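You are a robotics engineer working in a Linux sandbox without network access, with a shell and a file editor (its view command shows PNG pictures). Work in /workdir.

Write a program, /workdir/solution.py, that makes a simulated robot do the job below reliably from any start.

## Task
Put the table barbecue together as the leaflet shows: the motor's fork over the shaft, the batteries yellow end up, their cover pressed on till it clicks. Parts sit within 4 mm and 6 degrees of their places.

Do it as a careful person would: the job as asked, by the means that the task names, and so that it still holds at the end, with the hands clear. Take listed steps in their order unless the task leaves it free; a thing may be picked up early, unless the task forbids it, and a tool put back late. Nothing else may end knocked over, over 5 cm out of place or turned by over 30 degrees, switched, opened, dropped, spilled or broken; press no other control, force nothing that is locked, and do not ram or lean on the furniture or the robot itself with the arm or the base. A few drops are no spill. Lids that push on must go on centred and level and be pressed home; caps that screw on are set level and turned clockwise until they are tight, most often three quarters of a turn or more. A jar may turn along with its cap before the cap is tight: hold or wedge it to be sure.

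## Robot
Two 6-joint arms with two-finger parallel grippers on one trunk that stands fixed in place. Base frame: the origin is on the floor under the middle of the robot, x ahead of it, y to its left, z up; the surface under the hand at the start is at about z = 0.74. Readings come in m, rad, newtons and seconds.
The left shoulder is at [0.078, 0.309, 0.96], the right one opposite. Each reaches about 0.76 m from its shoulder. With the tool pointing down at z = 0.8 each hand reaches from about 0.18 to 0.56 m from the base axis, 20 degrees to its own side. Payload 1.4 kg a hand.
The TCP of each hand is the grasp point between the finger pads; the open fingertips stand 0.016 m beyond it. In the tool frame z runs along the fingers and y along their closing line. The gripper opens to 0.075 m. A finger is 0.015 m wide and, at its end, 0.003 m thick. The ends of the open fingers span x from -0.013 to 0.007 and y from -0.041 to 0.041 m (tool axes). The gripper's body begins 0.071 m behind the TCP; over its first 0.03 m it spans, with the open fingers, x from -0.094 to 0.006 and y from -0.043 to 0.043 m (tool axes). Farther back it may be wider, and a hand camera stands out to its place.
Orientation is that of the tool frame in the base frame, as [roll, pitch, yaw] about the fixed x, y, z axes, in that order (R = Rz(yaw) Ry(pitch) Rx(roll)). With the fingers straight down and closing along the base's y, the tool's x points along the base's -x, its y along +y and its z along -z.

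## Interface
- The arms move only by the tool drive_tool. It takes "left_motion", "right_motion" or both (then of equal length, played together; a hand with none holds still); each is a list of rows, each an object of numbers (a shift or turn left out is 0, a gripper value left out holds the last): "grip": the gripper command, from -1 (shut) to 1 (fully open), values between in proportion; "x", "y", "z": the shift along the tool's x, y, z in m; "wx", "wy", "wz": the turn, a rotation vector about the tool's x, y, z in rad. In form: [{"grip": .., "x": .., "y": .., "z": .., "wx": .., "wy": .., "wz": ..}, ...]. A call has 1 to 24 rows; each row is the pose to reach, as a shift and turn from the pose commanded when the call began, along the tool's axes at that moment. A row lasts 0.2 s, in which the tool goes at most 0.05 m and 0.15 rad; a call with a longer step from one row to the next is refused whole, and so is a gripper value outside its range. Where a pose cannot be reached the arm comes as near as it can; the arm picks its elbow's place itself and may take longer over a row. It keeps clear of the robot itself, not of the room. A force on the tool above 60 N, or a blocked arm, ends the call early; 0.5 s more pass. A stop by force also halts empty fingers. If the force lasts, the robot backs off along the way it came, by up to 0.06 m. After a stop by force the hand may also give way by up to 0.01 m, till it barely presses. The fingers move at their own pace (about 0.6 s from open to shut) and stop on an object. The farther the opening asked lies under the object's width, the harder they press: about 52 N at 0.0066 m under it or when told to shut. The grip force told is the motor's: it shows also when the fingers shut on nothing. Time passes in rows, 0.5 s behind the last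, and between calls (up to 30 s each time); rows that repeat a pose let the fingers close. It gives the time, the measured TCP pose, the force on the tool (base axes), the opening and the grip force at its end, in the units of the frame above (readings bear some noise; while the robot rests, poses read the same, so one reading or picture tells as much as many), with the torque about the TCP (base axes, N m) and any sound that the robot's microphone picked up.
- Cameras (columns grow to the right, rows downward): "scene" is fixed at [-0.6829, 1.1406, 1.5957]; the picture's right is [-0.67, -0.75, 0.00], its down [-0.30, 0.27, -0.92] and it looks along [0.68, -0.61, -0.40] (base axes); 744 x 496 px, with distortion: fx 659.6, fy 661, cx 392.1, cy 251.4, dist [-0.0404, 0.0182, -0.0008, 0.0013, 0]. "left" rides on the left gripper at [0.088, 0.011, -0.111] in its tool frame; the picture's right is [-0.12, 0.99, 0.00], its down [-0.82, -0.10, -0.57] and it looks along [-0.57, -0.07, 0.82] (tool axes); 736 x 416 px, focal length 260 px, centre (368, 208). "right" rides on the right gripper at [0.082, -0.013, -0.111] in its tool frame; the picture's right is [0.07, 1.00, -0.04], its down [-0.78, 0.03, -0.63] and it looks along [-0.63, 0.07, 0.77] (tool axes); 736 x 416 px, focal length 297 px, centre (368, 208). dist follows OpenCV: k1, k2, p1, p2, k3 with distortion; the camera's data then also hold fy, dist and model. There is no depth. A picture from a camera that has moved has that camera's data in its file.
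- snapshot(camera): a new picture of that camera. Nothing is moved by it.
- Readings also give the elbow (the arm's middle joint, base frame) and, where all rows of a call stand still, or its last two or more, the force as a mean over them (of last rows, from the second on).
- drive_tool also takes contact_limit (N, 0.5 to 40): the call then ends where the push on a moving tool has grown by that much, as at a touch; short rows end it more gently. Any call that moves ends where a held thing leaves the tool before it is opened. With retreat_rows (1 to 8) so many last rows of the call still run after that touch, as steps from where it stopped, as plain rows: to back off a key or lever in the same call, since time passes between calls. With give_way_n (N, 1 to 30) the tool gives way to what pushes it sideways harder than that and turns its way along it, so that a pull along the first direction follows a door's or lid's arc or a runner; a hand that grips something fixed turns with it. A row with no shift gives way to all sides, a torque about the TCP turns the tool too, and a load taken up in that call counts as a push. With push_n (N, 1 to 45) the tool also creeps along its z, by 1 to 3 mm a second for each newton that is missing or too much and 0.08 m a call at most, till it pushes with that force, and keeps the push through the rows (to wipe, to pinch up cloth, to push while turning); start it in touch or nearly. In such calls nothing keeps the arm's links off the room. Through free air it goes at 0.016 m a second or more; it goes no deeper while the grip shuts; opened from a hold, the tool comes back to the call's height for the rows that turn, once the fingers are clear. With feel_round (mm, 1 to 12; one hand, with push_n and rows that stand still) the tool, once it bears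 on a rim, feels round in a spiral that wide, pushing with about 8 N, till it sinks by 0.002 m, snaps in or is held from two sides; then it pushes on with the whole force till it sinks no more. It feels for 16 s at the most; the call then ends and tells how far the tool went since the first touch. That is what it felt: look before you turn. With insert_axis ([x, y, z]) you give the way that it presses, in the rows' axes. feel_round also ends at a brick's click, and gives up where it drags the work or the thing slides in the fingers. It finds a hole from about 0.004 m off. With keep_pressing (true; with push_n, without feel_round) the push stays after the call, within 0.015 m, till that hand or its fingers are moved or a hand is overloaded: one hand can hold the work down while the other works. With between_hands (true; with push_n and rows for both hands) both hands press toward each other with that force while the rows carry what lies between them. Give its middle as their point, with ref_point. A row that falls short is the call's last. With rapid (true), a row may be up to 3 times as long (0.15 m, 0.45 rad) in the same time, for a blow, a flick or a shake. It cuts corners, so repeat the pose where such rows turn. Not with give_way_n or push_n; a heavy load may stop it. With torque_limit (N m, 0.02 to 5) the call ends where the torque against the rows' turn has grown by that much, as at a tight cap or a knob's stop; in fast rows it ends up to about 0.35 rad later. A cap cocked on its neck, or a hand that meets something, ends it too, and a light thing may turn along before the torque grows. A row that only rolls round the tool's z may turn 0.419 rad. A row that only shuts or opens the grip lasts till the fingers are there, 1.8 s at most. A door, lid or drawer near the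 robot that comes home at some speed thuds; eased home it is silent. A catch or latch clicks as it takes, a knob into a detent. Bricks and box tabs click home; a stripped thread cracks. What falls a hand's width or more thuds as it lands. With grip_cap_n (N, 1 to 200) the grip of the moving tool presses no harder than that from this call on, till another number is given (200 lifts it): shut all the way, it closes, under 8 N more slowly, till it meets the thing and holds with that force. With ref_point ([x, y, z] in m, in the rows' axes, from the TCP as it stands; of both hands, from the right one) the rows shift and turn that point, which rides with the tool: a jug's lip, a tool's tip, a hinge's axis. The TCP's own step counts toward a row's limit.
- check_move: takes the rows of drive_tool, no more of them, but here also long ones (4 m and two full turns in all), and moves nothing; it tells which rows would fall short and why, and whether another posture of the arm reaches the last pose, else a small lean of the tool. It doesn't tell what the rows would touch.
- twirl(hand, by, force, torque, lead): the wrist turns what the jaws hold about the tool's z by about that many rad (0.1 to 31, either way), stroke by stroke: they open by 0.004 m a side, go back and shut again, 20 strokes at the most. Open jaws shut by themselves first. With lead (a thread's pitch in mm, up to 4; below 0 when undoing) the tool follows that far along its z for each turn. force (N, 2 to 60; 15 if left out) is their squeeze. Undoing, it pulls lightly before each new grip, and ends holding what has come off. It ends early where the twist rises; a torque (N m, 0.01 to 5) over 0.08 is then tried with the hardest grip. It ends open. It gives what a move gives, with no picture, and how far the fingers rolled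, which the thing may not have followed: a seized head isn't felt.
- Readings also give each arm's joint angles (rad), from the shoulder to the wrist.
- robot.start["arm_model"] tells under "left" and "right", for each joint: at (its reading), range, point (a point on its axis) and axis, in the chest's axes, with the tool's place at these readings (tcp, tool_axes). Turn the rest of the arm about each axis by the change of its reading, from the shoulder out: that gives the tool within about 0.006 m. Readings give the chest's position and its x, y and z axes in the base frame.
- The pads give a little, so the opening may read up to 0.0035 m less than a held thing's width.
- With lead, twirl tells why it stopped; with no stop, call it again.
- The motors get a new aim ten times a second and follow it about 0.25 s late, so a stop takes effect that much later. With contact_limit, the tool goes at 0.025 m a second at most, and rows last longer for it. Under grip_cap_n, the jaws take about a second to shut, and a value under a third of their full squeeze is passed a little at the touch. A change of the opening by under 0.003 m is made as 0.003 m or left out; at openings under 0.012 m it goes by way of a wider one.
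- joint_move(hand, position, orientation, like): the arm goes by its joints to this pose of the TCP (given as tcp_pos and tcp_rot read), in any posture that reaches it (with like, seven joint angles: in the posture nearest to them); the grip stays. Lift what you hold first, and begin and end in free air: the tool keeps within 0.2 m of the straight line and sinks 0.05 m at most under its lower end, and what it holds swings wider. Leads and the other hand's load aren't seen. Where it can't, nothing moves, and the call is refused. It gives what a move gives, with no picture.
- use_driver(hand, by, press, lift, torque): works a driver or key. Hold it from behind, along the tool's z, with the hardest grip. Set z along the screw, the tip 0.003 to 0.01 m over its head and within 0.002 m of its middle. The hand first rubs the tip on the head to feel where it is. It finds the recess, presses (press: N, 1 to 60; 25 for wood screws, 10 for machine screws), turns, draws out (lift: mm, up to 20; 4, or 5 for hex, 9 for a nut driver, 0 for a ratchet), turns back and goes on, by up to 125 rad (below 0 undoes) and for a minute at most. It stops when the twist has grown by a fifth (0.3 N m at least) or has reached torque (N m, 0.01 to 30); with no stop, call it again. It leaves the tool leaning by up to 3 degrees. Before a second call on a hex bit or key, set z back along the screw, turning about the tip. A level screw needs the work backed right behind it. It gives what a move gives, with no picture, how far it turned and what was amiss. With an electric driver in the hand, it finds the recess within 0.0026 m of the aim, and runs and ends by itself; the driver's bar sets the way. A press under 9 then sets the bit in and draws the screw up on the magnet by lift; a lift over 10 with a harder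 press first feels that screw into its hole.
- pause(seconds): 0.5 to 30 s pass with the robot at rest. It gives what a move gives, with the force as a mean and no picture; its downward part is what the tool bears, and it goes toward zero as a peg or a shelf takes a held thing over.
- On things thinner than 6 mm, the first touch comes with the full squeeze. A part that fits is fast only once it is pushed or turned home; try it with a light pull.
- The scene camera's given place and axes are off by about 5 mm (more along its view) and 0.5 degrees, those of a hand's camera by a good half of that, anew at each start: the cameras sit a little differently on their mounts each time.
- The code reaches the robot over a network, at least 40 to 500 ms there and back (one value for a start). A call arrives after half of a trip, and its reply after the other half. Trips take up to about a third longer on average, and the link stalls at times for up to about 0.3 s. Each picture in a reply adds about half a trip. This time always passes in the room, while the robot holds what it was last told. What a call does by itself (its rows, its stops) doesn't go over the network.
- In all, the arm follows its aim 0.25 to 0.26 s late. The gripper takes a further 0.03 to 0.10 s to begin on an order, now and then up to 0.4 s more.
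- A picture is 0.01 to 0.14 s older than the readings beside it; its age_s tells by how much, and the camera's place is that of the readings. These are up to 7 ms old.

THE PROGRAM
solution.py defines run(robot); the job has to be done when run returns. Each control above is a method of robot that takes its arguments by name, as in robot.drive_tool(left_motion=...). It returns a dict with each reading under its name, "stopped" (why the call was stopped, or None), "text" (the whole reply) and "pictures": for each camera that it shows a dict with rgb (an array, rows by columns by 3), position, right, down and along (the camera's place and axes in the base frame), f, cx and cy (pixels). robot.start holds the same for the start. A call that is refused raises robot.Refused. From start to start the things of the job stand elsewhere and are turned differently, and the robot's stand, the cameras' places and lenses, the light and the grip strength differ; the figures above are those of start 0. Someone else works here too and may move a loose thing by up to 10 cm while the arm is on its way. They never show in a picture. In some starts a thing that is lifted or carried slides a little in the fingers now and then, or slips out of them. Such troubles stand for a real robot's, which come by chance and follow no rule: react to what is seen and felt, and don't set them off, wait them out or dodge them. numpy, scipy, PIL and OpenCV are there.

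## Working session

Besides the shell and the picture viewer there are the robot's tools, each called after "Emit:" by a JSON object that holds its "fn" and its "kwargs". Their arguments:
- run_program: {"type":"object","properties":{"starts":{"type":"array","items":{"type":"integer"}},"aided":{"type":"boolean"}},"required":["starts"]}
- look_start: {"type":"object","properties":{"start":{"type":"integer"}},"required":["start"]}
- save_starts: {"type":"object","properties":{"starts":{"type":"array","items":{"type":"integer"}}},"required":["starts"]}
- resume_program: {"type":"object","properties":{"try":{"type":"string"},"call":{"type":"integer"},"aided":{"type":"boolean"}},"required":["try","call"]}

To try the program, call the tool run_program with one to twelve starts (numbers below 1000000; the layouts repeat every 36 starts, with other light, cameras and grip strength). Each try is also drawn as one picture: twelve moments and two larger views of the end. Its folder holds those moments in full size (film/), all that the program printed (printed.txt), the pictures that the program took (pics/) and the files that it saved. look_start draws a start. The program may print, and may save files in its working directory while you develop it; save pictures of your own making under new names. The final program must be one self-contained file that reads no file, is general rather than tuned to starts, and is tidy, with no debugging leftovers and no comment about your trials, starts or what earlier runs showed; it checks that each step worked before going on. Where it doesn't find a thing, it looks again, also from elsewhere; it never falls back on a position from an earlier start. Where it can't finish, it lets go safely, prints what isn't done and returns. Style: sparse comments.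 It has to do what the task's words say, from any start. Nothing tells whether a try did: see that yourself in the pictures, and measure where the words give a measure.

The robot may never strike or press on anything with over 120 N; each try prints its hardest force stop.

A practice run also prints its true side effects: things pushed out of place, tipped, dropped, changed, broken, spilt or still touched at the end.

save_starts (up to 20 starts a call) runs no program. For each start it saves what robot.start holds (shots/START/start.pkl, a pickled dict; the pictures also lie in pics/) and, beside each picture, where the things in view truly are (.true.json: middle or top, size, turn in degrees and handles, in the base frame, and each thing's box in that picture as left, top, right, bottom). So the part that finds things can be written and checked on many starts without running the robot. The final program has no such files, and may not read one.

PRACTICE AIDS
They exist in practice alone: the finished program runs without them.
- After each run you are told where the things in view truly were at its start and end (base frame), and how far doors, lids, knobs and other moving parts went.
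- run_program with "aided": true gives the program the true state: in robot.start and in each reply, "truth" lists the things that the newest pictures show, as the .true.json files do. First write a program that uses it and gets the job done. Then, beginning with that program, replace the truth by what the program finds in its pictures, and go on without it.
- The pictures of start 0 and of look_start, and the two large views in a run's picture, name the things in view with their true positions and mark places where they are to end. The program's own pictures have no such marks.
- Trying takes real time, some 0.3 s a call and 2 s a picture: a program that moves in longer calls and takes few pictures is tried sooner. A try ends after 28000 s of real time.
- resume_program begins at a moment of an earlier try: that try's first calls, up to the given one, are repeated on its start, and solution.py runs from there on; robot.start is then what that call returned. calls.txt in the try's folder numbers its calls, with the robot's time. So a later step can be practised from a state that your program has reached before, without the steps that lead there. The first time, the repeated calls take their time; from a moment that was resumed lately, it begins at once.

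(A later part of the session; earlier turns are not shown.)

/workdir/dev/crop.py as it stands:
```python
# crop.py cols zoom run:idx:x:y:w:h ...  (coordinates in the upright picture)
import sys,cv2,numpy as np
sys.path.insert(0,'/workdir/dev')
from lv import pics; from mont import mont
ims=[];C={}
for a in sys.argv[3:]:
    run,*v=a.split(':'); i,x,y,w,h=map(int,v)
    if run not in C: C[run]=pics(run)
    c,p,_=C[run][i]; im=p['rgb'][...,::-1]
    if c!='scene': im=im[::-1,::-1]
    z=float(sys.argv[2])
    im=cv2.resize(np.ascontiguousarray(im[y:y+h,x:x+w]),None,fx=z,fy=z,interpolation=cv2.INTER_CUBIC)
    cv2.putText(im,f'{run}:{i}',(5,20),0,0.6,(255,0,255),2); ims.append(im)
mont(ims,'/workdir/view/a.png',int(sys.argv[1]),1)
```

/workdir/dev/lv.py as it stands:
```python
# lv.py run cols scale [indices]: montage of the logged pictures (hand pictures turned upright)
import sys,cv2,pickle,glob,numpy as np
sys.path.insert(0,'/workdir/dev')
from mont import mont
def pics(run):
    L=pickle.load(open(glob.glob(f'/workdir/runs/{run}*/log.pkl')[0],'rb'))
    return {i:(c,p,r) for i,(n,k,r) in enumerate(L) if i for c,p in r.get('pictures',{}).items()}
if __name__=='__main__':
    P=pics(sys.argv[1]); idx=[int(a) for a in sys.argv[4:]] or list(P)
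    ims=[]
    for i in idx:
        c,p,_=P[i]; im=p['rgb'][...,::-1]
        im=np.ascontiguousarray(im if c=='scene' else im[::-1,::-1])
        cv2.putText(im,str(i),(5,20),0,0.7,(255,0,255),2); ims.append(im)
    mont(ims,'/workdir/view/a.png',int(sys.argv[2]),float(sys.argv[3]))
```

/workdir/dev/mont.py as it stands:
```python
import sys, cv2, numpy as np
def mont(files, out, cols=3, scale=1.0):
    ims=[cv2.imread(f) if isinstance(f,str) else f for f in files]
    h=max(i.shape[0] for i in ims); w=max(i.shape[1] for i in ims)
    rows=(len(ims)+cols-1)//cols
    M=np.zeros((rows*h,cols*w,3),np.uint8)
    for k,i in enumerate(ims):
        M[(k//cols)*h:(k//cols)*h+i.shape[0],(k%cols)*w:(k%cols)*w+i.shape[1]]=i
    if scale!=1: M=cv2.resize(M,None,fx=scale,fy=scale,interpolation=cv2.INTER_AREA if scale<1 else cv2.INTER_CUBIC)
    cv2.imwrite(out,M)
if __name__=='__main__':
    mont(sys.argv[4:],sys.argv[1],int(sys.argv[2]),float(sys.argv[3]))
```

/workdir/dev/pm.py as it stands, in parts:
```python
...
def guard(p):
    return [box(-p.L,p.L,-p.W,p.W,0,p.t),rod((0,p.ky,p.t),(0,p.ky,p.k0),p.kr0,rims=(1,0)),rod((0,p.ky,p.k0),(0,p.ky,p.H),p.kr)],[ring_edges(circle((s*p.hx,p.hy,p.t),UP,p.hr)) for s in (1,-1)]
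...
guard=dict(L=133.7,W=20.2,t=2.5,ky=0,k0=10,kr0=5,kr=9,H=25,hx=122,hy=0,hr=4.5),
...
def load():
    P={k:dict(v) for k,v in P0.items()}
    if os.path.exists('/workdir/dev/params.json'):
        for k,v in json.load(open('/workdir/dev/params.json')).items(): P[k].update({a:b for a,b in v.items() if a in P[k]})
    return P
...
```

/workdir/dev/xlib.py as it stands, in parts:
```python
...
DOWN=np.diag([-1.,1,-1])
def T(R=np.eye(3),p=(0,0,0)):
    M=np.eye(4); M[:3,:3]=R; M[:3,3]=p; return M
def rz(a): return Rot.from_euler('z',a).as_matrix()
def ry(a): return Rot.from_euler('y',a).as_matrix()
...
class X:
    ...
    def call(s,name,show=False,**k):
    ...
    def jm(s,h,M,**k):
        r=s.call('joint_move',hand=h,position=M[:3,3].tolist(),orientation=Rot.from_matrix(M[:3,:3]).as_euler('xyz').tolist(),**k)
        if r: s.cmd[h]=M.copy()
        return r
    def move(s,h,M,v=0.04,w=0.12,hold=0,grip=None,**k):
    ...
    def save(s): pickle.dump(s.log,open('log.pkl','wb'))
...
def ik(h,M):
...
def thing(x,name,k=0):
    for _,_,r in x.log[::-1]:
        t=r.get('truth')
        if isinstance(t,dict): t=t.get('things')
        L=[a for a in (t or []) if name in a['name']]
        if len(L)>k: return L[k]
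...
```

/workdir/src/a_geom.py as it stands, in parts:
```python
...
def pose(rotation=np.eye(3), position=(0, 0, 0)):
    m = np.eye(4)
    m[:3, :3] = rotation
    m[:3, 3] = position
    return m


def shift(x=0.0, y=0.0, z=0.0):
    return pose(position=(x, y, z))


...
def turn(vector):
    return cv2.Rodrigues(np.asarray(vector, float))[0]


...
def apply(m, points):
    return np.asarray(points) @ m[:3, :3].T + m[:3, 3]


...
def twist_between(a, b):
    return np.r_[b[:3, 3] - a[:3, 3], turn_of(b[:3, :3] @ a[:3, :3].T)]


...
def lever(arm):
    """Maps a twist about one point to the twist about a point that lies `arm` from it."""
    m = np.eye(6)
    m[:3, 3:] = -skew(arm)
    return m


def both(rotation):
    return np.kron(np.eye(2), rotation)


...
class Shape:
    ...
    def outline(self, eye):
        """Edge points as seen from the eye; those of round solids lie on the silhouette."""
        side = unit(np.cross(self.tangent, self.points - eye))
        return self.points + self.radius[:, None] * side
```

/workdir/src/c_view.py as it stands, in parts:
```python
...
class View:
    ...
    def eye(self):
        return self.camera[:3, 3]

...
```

```bash
cd /workdir/dev; cat > kin.py <<'E'
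from vz import *
import pickle
AX=np.array([[0,0,1],[0,1,0],[0,1,0],[0,1,0],[1,0,0],[0,0,1.]])
PT=np.array([[0,0,0],[0.02,0,0],[0.02,0,0.264],[0.265,0,0.324],[0.265,0,0.25],[0.265,0,0.25]])
def chain(h,q):
    sg=1 if h=='left' else -1
    a=[-sg*q[0],q[1],q[3]-np.pi/2,q[4]-np.pi/2,sg*(q[5]-np.pi/2),sg*q[6]]
    M=shift(0.06,0.3*sg,0.96); A=[];Pp=[];F=[]
    for i in range(6):
        A.append(M[:3,:3]@AX[i]); Pp.append(apply(M,PT[i])); R=turn(AX[i]*a[i]); M=M@pose(R,PT[i]-R@PT[i]); F.append(M[:3,:3])
    return np.array(A),np.array(Pp),F,np.array(a)
def feats(h,q,M,dq):
    A,Pp,F,a=chain(h,q); p=M[:3,3]
    J=np.c_[np.cross(A,p-Pp),A].T
    com=[(Pp[1]+Pp[2])/2,(Pp[2]+Pp[3])/2,Pp[4],apply(M,[-0.044,0,-0.11])]; ms=[1.2,0.9,0.8,0.7]; frm=[1,2,3,5]
    tau=np.array([sum(m*np.cross(c-Pp[i],[0,0,-9.8])@A[i] for c,m,f in zip(com,ms,frm) if f>=i) for i in range(6)])
    L=lever(p-Pp[0])
    return dict(off=J,bt=L[:,:3],br=L[:,3:5],tt=both(M[:3,:3])[:,:3],tr=both(M[:3,:3])[:,3:5],sag=(J*tau)[:,1:5],gain=J*a,back=J*np.sign(dq)*(abs(dq)>0.01),
                len=np.c_[np.r_[Pp[2]-Pp[1],0,0,0],np.r_[Pp[3]-Pp[2],0,0,0]],sin=np.c_[J*np.sin(a),J*np.cos(a)])
if __name__=='__main__':
  D=[d for d in pickle.load(open('kin20.pkl','rb')) if d[0]=='right']
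  W=np.array([1000]*3+[250]*3)
  y=np.concatenate([twist_between(d[2],d[3])*W for d in D]); FE=[feats(d[0],d[1],d[2],d[4]) for d in D]
  for ks in ['off','off bt','off tt tr','off bt br','off bt br tt tr','off bt br sag','off bt br gain','off bt br len','off bt br tt tr sag','off bt br tt tr gain','off bt br tt tr back','off bt br tt tr sag gain len','off bt br tt tr sag sin']:
    X=np.concatenate([np.concatenate([f[k] for k in ks.split()],1)*W[:,None] for f in FE])
    w=np.ones(len(y))
    for _ in range(10):
        c=np.linalg.solve(X.T@(X*w[:,None])+np.eye(X.shape[1])*100,X.T@(w*y)); r=y-X@c; w=1/(1+r**2)
    r=r.reshape(-1,6)/W*[1000,1000,1000,57.3,57.3,57.3]
    print(ks,(1.48*np.median(abs(r),0)).round(2),r.std(0).round(2))
    if ks in('off bt br tt tr sag','off bt br tt tr sag gain len'):
        i=0
        for k in ks.split(): n=FE[0][k].shape[1]; print('    ',k,(c[i:i+n]*1000).round(1)); i+=n
E
python3 kin.py
```

```text
Traceback (most recent call last):
  File "/workdir/dev/kin.py", line 23, in <module>
    y=np.concatenate([twist_between(d[2],d[3])*W for d in D]); FE=[feats(d[0],d[1],d[2],d[4]) for d in D]
                                                                   ~~~~~^^^^^^^^^^^^^^^^^^^^^
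  File "/workdir/dev/kin.py", line 18, in feats
    return dict(off=J,bt=L[:,:3],br=L[:,3:5],tt=both(M[:3,:3])[:,:3],tr=both(M[:3,:3])[:,3:5],sag=(J*tau)[:,1:5],gain=J*a,back=J*np.sign(dq)*(abs(dq)>0.01),
                                                                                                                               ~^~~~~~~~~~~~
ValueError: operands could not be broadcast together with shapes (6,6) (7,) 
```

```bash
cd /workdir/dev; sed -i 's/A,Pp,F,a=chain(h,q); p=M\[:3,3\]/A,Pp,F,a=chain(h,q); p=M[:3,3]; dq=dq[[0,1,3,4,5,6]]/' kin.py; python3 kin.py
```

```text
off [2.06 6.87 2.81 0.39 0.2  0.16] [1.95 5.12 3.28 0.45 0.25 0.15]
off bt [0.69 1.01 0.99 0.41 0.22 0.19] [0.84 1.36 2.27 0.41 0.3  0.18]
off tt tr [3.44 6.11 2.67 0.3  0.2  0.11] [2.22 5.04 2.88 0.42 0.22 0.13]
off bt br [0.83 1.16 0.71 0.39 0.19 0.18] [0.9  1.07 1.13 0.32 0.3  0.17]
off bt br tt tr [0.6  0.49 0.44 0.2  0.19 0.13] [0.6  0.67 1.08 0.23 0.23 0.13]
off bt br sag [0.75 0.58 0.59 0.28 0.25 0.15] [0.61 0.62 1.06 0.23 0.25 0.14]
off bt br gain [0.71 0.71 0.52 0.32 0.33 0.17] [0.61 0.64 1.07 0.24 0.3  0.14]
off bt br len [0.82 1.19 0.73 0.38 0.19 0.17] [0.91 1.06 1.13 0.32 0.3  0.17]
off bt br tt tr sag [0.35 0.45 0.5  0.11 0.12 0.14] [0.41 0.62 1.1  0.11 0.15 0.11]
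     off [  9.8   0.3   1.5  39.7 -31.7  -6.7]
     bt [10.6  0.5 -2.9]
     br [  2.2 -12.3]
     tt [-0.2 -0.2 -0.3]
     tr [-6.   0.4]
     sag [ 0.8  1.  12.3 26.5]
off bt br tt tr gain [0.43 0.48 0.46 0.09 0.12 0.12] [0.43 0.59 1.18 0.13 0.21 0.11]
off bt br tt tr back [0.75 0.43 0.43 0.17 0.23 0.15] [0.61 0.66 1.03 0.21 0.22 0.13]
off bt br tt tr sag gain len [0.37 0.52 0.36 0.08 0.1  0.12] [0.37 0.6  1.13 0.1  0.16 0.1 ]
     off [ 10.2   9.   -6.4  37.9 -30.8  -6.8]
     bt [10.7  0.5 -1.6]
     br [  1.2 -11.7]
     tt [-0.2 -0.2 -0.1]
     tr [-5.9  0.6]
     sag [-1.7  3.7 11.1  4.2]
     gain [ 1.  20.9  2.1  1.6 -7.7  0.1]
     len [-1.5  2.9]
off bt br tt tr sag sin [0.32 0.49 0.31 0.07 0.12 0.12] [0.36 0.57 1.15 0.11 0.16 0.1 ]
```

```bash
cd /workdir
cat > dev/e1.py <<'E'
def run(robot):
    x=X(robot); h='right'
    x.jm('left',T(DOWN,[0.25,0.45,1.0]))
    def err(tag,r):
        D=x.pose(h); C=x.cmd[h]
        print(tag,((D-C)[:3,3]*1000).round(1),(Rot.from_matrix(D[:3,:3]@C[:3,:3].T).as_rotvec()*57.3).round(2),'F',r[h+'_contact_force'],'w',r[h+'_gripper_width'],r[h+'_grip_force'],r['clock'],r['stopped'] or '', {k:v for k,v in r.items() if not k.startswith(('left_','right_','chest','right joints')) and k not in('text','truth','pictures','clock','stopped')} or '')
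    M=T(rz(0.3)@ry(-0.4)@DOWN,[0.48,-0.17,0.90])
    err('jm',x.jm(h,M,like=ik(h,M).tolist()))
    for i in range(3): err('pause',x.call('pause',seconds=0.5))
    for d in [(0,0,-20),(0,0,-5),(0.5,0,0),(0.5,0,0),(-0.5,0,0),(-0.5,0,0),(0,0.5,0),(0,0.5,0),(0,-1,0),(0,0,1),(0,0,-10),(0,0,0),(0,0,0)]:
        M=M.copy(); M[:3,3]+=np.array(d)/1000; err(str(d),x.move(h,M))
    M[2,3]=0.78; err('low',x.move(h,M,grip=-1,hold=2)); x.call('snapshot',camera=h)
    M[2,3]=0.73; err('touch',x.move(h,M,v=0.003,contact_limit=4)); print(x.pose(h)[:3,3]); print(x.last['text'][-700:]); x.call('snapshot',camera=h)
    x.cmd[h]=x.pose(h); M=x.pose(h)
    for i in range(4):
        M[2,3]-=0.004; err('press',x.move(h,M))
    x.call('snapshot',camera=h)
    M[2,3]+=0.15; err('up',x.move(h,M,grip=0))
    t=thing(x,'trough'); s=t['size'][0]/0.312
    def tr(t): return T(rz(np.radians(t['yaw'])),[*t['centre'][:2],t['foot_top_z'][0]+0.002])@T(p=np.array([-0.025,-0.0225,0])*s)
    G=T(ry(-0.5)@DOWN,np.array([-0.045,-0.071,0.097])*s)
    M=tr(t)@G; M[2,3]+=0.06; err('over',x.jm(h,M,like=ik(h,M).tolist())); x.call('snapshot',camera=h)
    t=thing(x,'trough'); A=tr(t)
    err('down',x.move(h,A@G,v=0.01)); err('shut',x.move(h,A@G,grip=-1,hold=2))
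    for a in (15,30,45):
        B=T(p=(-0.0005*a,0.0012*a,0.002))@A@T(rz(-np.radians(a)))
        err('drag',x.move(h,B@G,v=0.01,w=0.05)); x.call('snapshot',camera=h); t=thing(x,'trough'); print(tr(t)[:3,3],B[:3,3],t['yaw'],t['tilt'])
    err('open',x.move(h,B@G,grip=-0.3,hold=1)); err('up',x.move(h,T(p=(0,0,0.05))@B@G))
    x.save()
E
cat dev/xlib.py dev/e1.py > solution.py
```

```text
(no output)
```

Emit:
{"fn": "run_program", "kwargs": {"starts": [16], "aided": true}}

```text
start 16: the program ran to its end; ended at 40 s after 40 calls; force stops 0; side effects: none; picture: runs/008_start16/film.png
truly, at the start (base frame, m): barbecue trough middle [0.618, -0.041, 0.821], turned 0.0 degrees; charcoal grate middle [0.343, 0.007, 0.768], turned -92.0 degrees; notched spit rest middle [0.399, -0.3, 0.776], turned -16.0 degrees; notched spit rest middle [0.41, -0.259, 0.776], turned -16.0 degrees; brass worm shaft middle [0.382, -0.378, 0.762], turned 171.0 degrees; red spit motor middle [0.261, -0.167, 0.772], turned -34.0 degrees; blue battery middle [0.664, -0.426, 0.764], turned 10.0 degrees; blue battery middle [0.558, -0.25, 0.764], turned 2.0 degrees; cogged spit middle [0.468, 0.387, 0.763], turned -92.0 degrees; cogged spit middle [0.466, 0.342, 0.763], turned -92.0 degrees; cogged spit middle [0.464, 0.295, 0.763], turned -92.0 degrees; cogged spit middle [0.462, 0.25, 0.763], turned -92.0 degrees; cogged spit middle [0.46, 0.204, 0.763], turned -92.0 degrees; cogged spit middle [0.458, 0.158, 0.763], turned -92.0 degrees; red cog guard middle [0.321, -0.491, 0.752], turned 166.0 degrees; battery cover middle [0.58, -0.518, 0.754], turned 98.0 degrees
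truly, at the end (base frame, m): barbecue trough middle [0.598, -0.023, 0.821], turned -54.0 degrees; charcoal grate middle [0.343, 0.007, 0.768], turned -92.0 degrees; notched spit rest middle [0.399, -0.3, 0.776], turned -16.0 degrees; notched spit rest middle [0.41, -0.259, 0.776], turned -16.0 degrees; brass worm shaft middle [0.382, -0.378, 0.762], turned 171.0 degrees; red spit motor middle [0.261, -0.167, 0.772], turned -34.0 degrees; blue battery middle [0.664, -0.426, 0.764], turned 10.0 degrees; blue battery middle [0.558, -0.25, 0.764], turned 2.0 degrees; cogged spit middle [0.465, 0.397, 0.763], turned -89.0 degrees; cogged spit middle [0.465, 0.352, 0.763], turned -89.0 degrees; cogged spit middle [0.466, 0.305, 0.763], turned -89.0 degrees; cogged spit middle [0.466, 0.26, 0.763], turned -89.0 degrees; cogged spit middle [0.466, 0.214, 0.763], turned -89.0 degrees; cogged spit middle [0.467, 0.168, 0.763], turned -89.0 degrees; red cog guard middle [0.321, -0.491, 0.752], turned 166.0 degrees; battery cover middle [0.58, -0.518, 0.754], turned 98.0 degrees
[ 0.6 -0.1 45.5] [-0.33 -0.1  -0.34] F [2.5, 0.3, -0.2] w 0.0 39.0 20.8 stopped in row 4 (right hand): the force on the tool changed by as much as was asked; the commanded pose now lies on the row's line, as far along as the tool got {'stopped in row 4 (right hand)': "the force on the tool changed by as much as was asked; the commanded pose now lies on the row's line, as far along as the tool got"}
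[ 0.4806 -0.1701  0.7755]
 0.0, 1.719, 1.398, 1.574, -0.565]
left_elbow: [0.083, 0.3152, 1.224]
right_tcp_pos: [0.4806, -0.1701, 0.7755]
right_tcp_rot: [-3.135, 0.4, -2.845]
right_contact_force: [2.5, 0.3, -0.2]
right_moment: [-0.03, 0.04, 0.0]
right_gripper_width: 0.0
right_grip_force: 39.0
right_joint angles: [0.302, 0.679, 0.0, 1.777, 0.286, 1.58, 0.005]
right_elbow: [0.2369, -0.2448, 1.1659]
right joints allow a turn about the tool's z of: [2.094, -2.094]
chest position: [-0.0, 0.0002, 0.96]
chest axes: [[1.0, 0.0, 0.0], [0.0, 1.0, 0.0], [0.0, 0.0, 1.0]]
stopped in row 4 (right hand): the force on the tool changed by as much as was asked; the commanded pose now lies on the row's line, as far along as the tool got
press [ 0.8 -0.6  1.2] [ 0.03 -0.11 -0.11] F [-1.9, -1.1, 1.8] w 0.0 39.1 21.9  
press [ 0.5 -0.5  1.3] [0.05 0.02 0.02] F [-2.4, -1.7, 1.9] w 0.0 39.3 22.8  
press [ 0.8 -1.5  1.6] [0.02 0.13 0.14] F [-1.4, -0.7, 1.1] w 0.0 38.8 23.7  
press [-0.4 -1.4  1.4] [-0.02  0.23  0.14] F [-0.6, -0.3, 2.2] w 0.0 39.2 24.6  
up [-0.5 -2.3 -1. ] [0.22 0.19 0.11] F [-3.0, -0.7, -1.8] w 0.0381 0.0 26.4  
over [0.2 0.3 0.9] [0.1  0.34 0.23] F [-6.7, -2.5, -1.3] w 0.0381 0.1 27.5  
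down [0.7 0.7 1. ] [0.1  0.34 0.23] F [-0.4, 0.0, 2.2] w 0.0381 0.1 29.9  
shut [-0.8 -5.2  0.4] [-2.53  0.34  1.44] F [1.6, 2.7, 2.3] w 0.003 59.8 31.4  
drag [-1.8 -9.6 -1.4] [-3.11  0.59  2.34] F [-2.2, -1.6, 0.6] w 0.003 60.0 33.3  
[ 0.5865 -0.0458  0.74  ] [ 0.5832 -0.0315  0.742 ] -23.0 0
drag [ -4.8 -10.7  -1.2] [-3.21  1.26  2.35] F [-3.1, -3.3, 0.0] w 0.003 59.9 35.5  
[ 0.5758 -0.0303  0.74  ] [ 0.5757 -0.0135  0.742 ] -38.0 0
drag [ -6.8 -11.8  -0.2] [-3.    1.97  1.88] F [-4.0, -5.7, 0.5] w 0.003 60.4 37.7  
[ 0.5653 -0.0176  0.74  ] [0.5682 0.0045 0.742 ] -53.0 0
open [-0.4 -2.5  0.4] [-0.92  0.1   0.29] F [0.2, -0.2, -0.1] w 0.0266 0.4 39.3  
up [-1.2 -2.  -9.2] [-0.38 -0.09  0.51] F [-1.3, -0.4, -1.4] w 0.0266 0.1 40.4  {'right hand out of reach, approached as far as the arm can': 'row 2 (row 2: joint 4 at its end (1 is at the shoulder); short by 0.009 m and 0.0 rad)'}
```

```bash
cd /workdir && ls -la . src dev runs && head -c 9000 runs/008_start16/printed.txt
```

```text
.:
total 48
drwxr-xr-x  9 agent agent 4096 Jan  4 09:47 .
drwxr-xr-x 22 root  root  4096 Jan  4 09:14 ..
drwxr-xr-x  2 agent agent 4096 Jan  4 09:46 dev
drwxr-xr-x  2 agent agent 4096 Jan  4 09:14 pics
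drwxr-xr-x  8 agent agent 4096 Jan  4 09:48 runs
drwxr-xr-x 38 agent agent 4096 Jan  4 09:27 shots
-rw-r--r--  1 agent agent 7112 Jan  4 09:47 solution.py
drwxr-xr-x  2 agent agent 4096 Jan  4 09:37 src
drwxr-xr-x  3 agent agent 4096 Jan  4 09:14 start0
drwxr-xr-x  2 agent agent 4096 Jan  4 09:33 view

dev:
total 128
drwxr-xr-x 2 agent agent  4096 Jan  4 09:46 .
drwxr-xr-x 9 agent agent  4096 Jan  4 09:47 ..
-rw-r--r-- 1 agent agent 13005 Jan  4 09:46 ba.pkl
-rw-r--r-- 1 agent agent  5514 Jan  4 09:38 ba.py
-rw-r--r-- 1 agent agent  2234 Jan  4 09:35 ba0.py
-rw-r--r-- 1 agent agent  1591 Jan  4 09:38 ba2.py
-rw-r--r-- 1 agent agent  1450 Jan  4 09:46 ba3.py
-rw-r--r-- 1 agent agent   634 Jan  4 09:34 crop.py
-rw-r--r-- 1 agent agent  2076 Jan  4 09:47 e1.py
-rw-r--r-- 1 agent agent  1626 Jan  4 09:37 fitg.py
-rw-r--r-- 1 agent agent  2202 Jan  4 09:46 kin.py
-rw-r--r-- 1 agent agent 18091 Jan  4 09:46 kin20.pkl
-rw-r--r-- 1 agent agent   762 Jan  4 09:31 lv.py
-rw-r--r-- 1 agent agent   628 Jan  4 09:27 mont.py
-rw-r--r-- 1 agent agent  2176 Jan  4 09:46 params.json
-rw-r--r-- 1 agent agent  5936 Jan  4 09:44 pm.py
-rw-r--r-- 1 agent agent  1470 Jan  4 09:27 t1.py
-rw-r--r-- 1 agent agent   905 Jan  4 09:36 t2.py
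-rw-r--r-- 1 agent agent   337 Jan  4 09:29 truth.py
-rw-r--r-- 1 agent agent   199 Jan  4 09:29 v.py
-rw-r--r-- 1 agent agent  1385 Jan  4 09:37 vz.py
-rw-r--r-- 1 agent agent  5036 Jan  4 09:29 xlib.py

runs:
total 32
drwxr-xr-x 8 agent agent 4096 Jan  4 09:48 .
drwxr-xr-x 9 agent agent 4096 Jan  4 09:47 ..
drwxr-xr-x 3 agent agent 4096 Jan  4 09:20 002_start1
drwxr-xr-x 4 agent agent 4096 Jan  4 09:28 004_start1
drwxr-xr-x 4 agent agent 4096 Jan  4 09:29 005_start1
drwxr-xr-x 4 agent agent 4096 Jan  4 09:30 006_start20
drwxr-xr-x 4 agent agent 4096 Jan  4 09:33 007_start20
drwxr-xr-x 4 agent agent 4096 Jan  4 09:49 008_start16

src:
total 28
drwxr-xr-x 2 agent agent 4096 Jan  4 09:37 .
drwxr-xr-x 9 agent agent 4096 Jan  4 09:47 ..
-rw-r--r-- 1 agent agent 6643 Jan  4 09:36 a_geom.py
-rw-r--r-- 1 agent agent 9104 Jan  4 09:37 c_view.py
jm [-0.6  0.1  1.1] [ 0.18  0.06 -0.23] F [-3.8, -1.0, -0.2] w 0.0751 0.1 2.1  
pause [-0.1  0.4  0.7] [ 0.15  0.17 -0.23] F [-2.4, -0.4, -0.8] w 0.0751 0.0 3.3  
pause [-0.1  0.4  0.7] [ 0.15  0.17 -0.23] F [-2.9, -0.2, 0.0] w 0.0751 0.0 4.5  
pause [-0.1  0.4  0.7] [ 0.15  0.17 -0.23] F [-2.3, -0.3, -0.4] w 0.0751 0.0 5.7  
(0, 0, -20) [-1.  -0.2  1.9] [ 0.15  0.17 -0.29] F [0.4, 0.8, 1.6] w 0.0751 0.1 6.6  
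(0, 0, -5) [-0.2 -0.8  1.4] [ 0.15  0.17 -0.29] F [0.0, 0.8, 1.1] w 0.0751 0.0 7.5  
(0.5, 0, 0) [-0.7 -0.8  1.4] [ 0.05  0.13 -0.33] F [0.4, -0.2, 1.0] w 0.0751 0.1 8.4  
(0.5, 0, 0) [-0.9 -0.1  0.8] [ 0.01  0.24 -0.22] F [-3.2, -1.0, -0.6] w 0.0751 0.0 9.3  
(-0.5, 0, 0) [-0.4 -0.1  0.8] [ 0.01  0.24 -0.22] F [-2.8, -0.4, -0.8] w 0.0751 0.3 10.2  
(-0.5, 0, 0) [-0.1  0.   0.4] [ 0.01  0.24 -0.22] F [0.3, 0.2, 0.2] w 0.0751 0.0 11.1  
(0, 0.5, 0) [-1.3 -0.3 -0.5] [-0.    0.3  -0.16] F [0.3, -0.3, -0.7] w 0.0751 0.0 12.0  
(0, 0.5, 0) [-0.7 -0.1 -0.2] [ 0.01  0.24 -0.05] F [-1.0, -0.8, -1.2] w 0.0751 0.0 12.9  
(0, -1, 0) [-0.5  0.2 -0.3] [ 0.01  0.24 -0.16] F [-1.7, -1.2, -0.1] w 0.0751 0.0 13.8  
(0, 0, 1) [-0.6  0.2 -1. ] [ 0.01  0.24 -0.16] F [0.2, 0.3, -1.6] w 0.0751 0.1 14.7  
(0, 0, -10) [-1.1  0.2  1.5] [ 0.01  0.24 -0.16] F [0.7, -0.4, 1.4] w 0.0751 0.0 15.5  
(0, 0, 0) [-1.4  0.1  1.1] [ 0.01  0.24 -0.16] F [-0.3, 0.3, 0.9] w 0.0751 0.0 16.4  
(0, 0, 0) [-1.4  0.1  1.1] [ 0.01  0.24 -0.16] F [0.9, 0.5, 0.1] w 0.0751 0.0 17.3  
low [0.2 0.3 0.1] [-0.08 -0.02 -0.23] F [-2.5, -0.7, 0.1] w 0.0 38.6 19.0  
touch [ 0.6 -0.1 45.5] [-0.33 -0.1  -0.34] F [2.5, 0.3, -0.2] w 0.0 39.0 20.8 stopped in row 4 (right hand): the force on the tool changed by as much as was asked; the commanded pose now lies on the row's line, as far along as the tool got {'stopped in row 4 (right hand)': "the force on the tool changed by as much as was asked; the commanded pose now lies on the row's line, as far along as the tool got"}
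[ 0.4806 -0.1701  0.7755]
 0.0, 1.719, 1.398, 1.574, -0.565]
left_elbow: [0.083, 0.3152, 1.224]
right_tcp_pos: [0.4806, -0.1701, 0.7755]
right_tcp_rot: [-3.135, 0.4, -2.845]
right_contact_force: [2.5, 0.3, -0.2]
right_moment: [-0.03, 0.04, 0.0]
right_gripper_width: 0.0
right_grip_force: 39.0
right_joint angles: [0.302, 0.679, 0.0, 1.777, 0.286, 1.58, 0.005]
right_elbow: [0.2369, -0.2448, 1.1659]
right joints allow a turn about the tool's z of: [2.094, -2.094]
chest position: [-0.0, 0.0002, 0.96]
chest axes: [[1.0, 0.0, 0.0], [0.0, 1.0, 0.0], [0.0, 0.0, 1.0]]
stopped in row 4 (right hand): the force on the tool changed by as much as was asked; the commanded pose now lies on the row's line, as far along as the tool got
press [ 0.8 -0.6  1.2] [ 0.03 -0.11 -0.11] F [-1.9, -1.1, 1.8] w 0.0 39.1 21.9  
press [ 0.5 -0.5  1.3] [0.05 0.02 0.02] F [-2.4, -1.7, 1.9] w 0.0 39.3 22.8  
press [ 0.8 -1.5  1.6] [0.02 0.13 0.14] F [-1.4, -0.7, 1.1] w 0.0 38.8 23.7  
press [-0.4 -1.4  1.4] [-0.02  0.23  0.14] F [-0.6, -0.3, 2.2] w 0.0 39.2 24.6  
up [-0.5 -2.3 -1. ] [0.22 0.19 0.11] F [-3.0, -0.7, -1.8] w 0.0381 0.0 26.4  
over [0.2 0.3 0.9] [0.1  0.34 0.23] F [-6.7, -2.5, -1.3] w 0.0381 0.1 27.5  
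down [0.7 0.7 1. ] [0.1  0.34 0.23] F [-0.4, 0.0, 2.2] w 0.0381 0.1 29.9  
shut [-0.8 -5.2  0.4] [-2.53  0.34  1.44] F [1.6, 2.7, 2.3] w 0.003 59.8 31.4  
drag [-1.8 -9.6 -1.4] [-3.11  0.59  2.34] F [-2.2, -1.6, 0.6] w 0.003 60.0 33.3  
[ 0.5865 -0.0458  0.74  ] [ 0.5832 -0.0315  0.742 ] -23.0 0
drag [ -4.8 -10.7  -1.2] [-3.21  1.26  2.35] F [-3.1, -3.3, 0.0] w 0.003 59.9 35.5  
[ 0.5758 -0.0303  0.74  ] [ 0.5757 -0.0135  0.742 ] -38.0 0
drag [ -6.8 -11.8  -0.2] [-3.    1.97  1.88] F [-4.0, -5.7, 0.5] w 0.003 60.4 37.7  
[ 0.5653 -0.0176  0.74  ] [0.5682 0.0045 0.742 ] -53.0 0
open [-0.4 -2.5  0.4] [-0.92  0.1   0.29] F [0.2, -0.2, -0.1] w 0.0266 0.4 39.3  
up [-1.2 -2.  -9.2] [-0.38 -0.09  0.51] F [-1.3, -0.4, -1.4] w 0.0266 0.1 40.4  {'right hand out of reach, approached as far as the arm can': 'row 2 (row 2: joint 4 at its end (1 is at the shoulder); short by 0.009 m and 0.0 rad)'}
```

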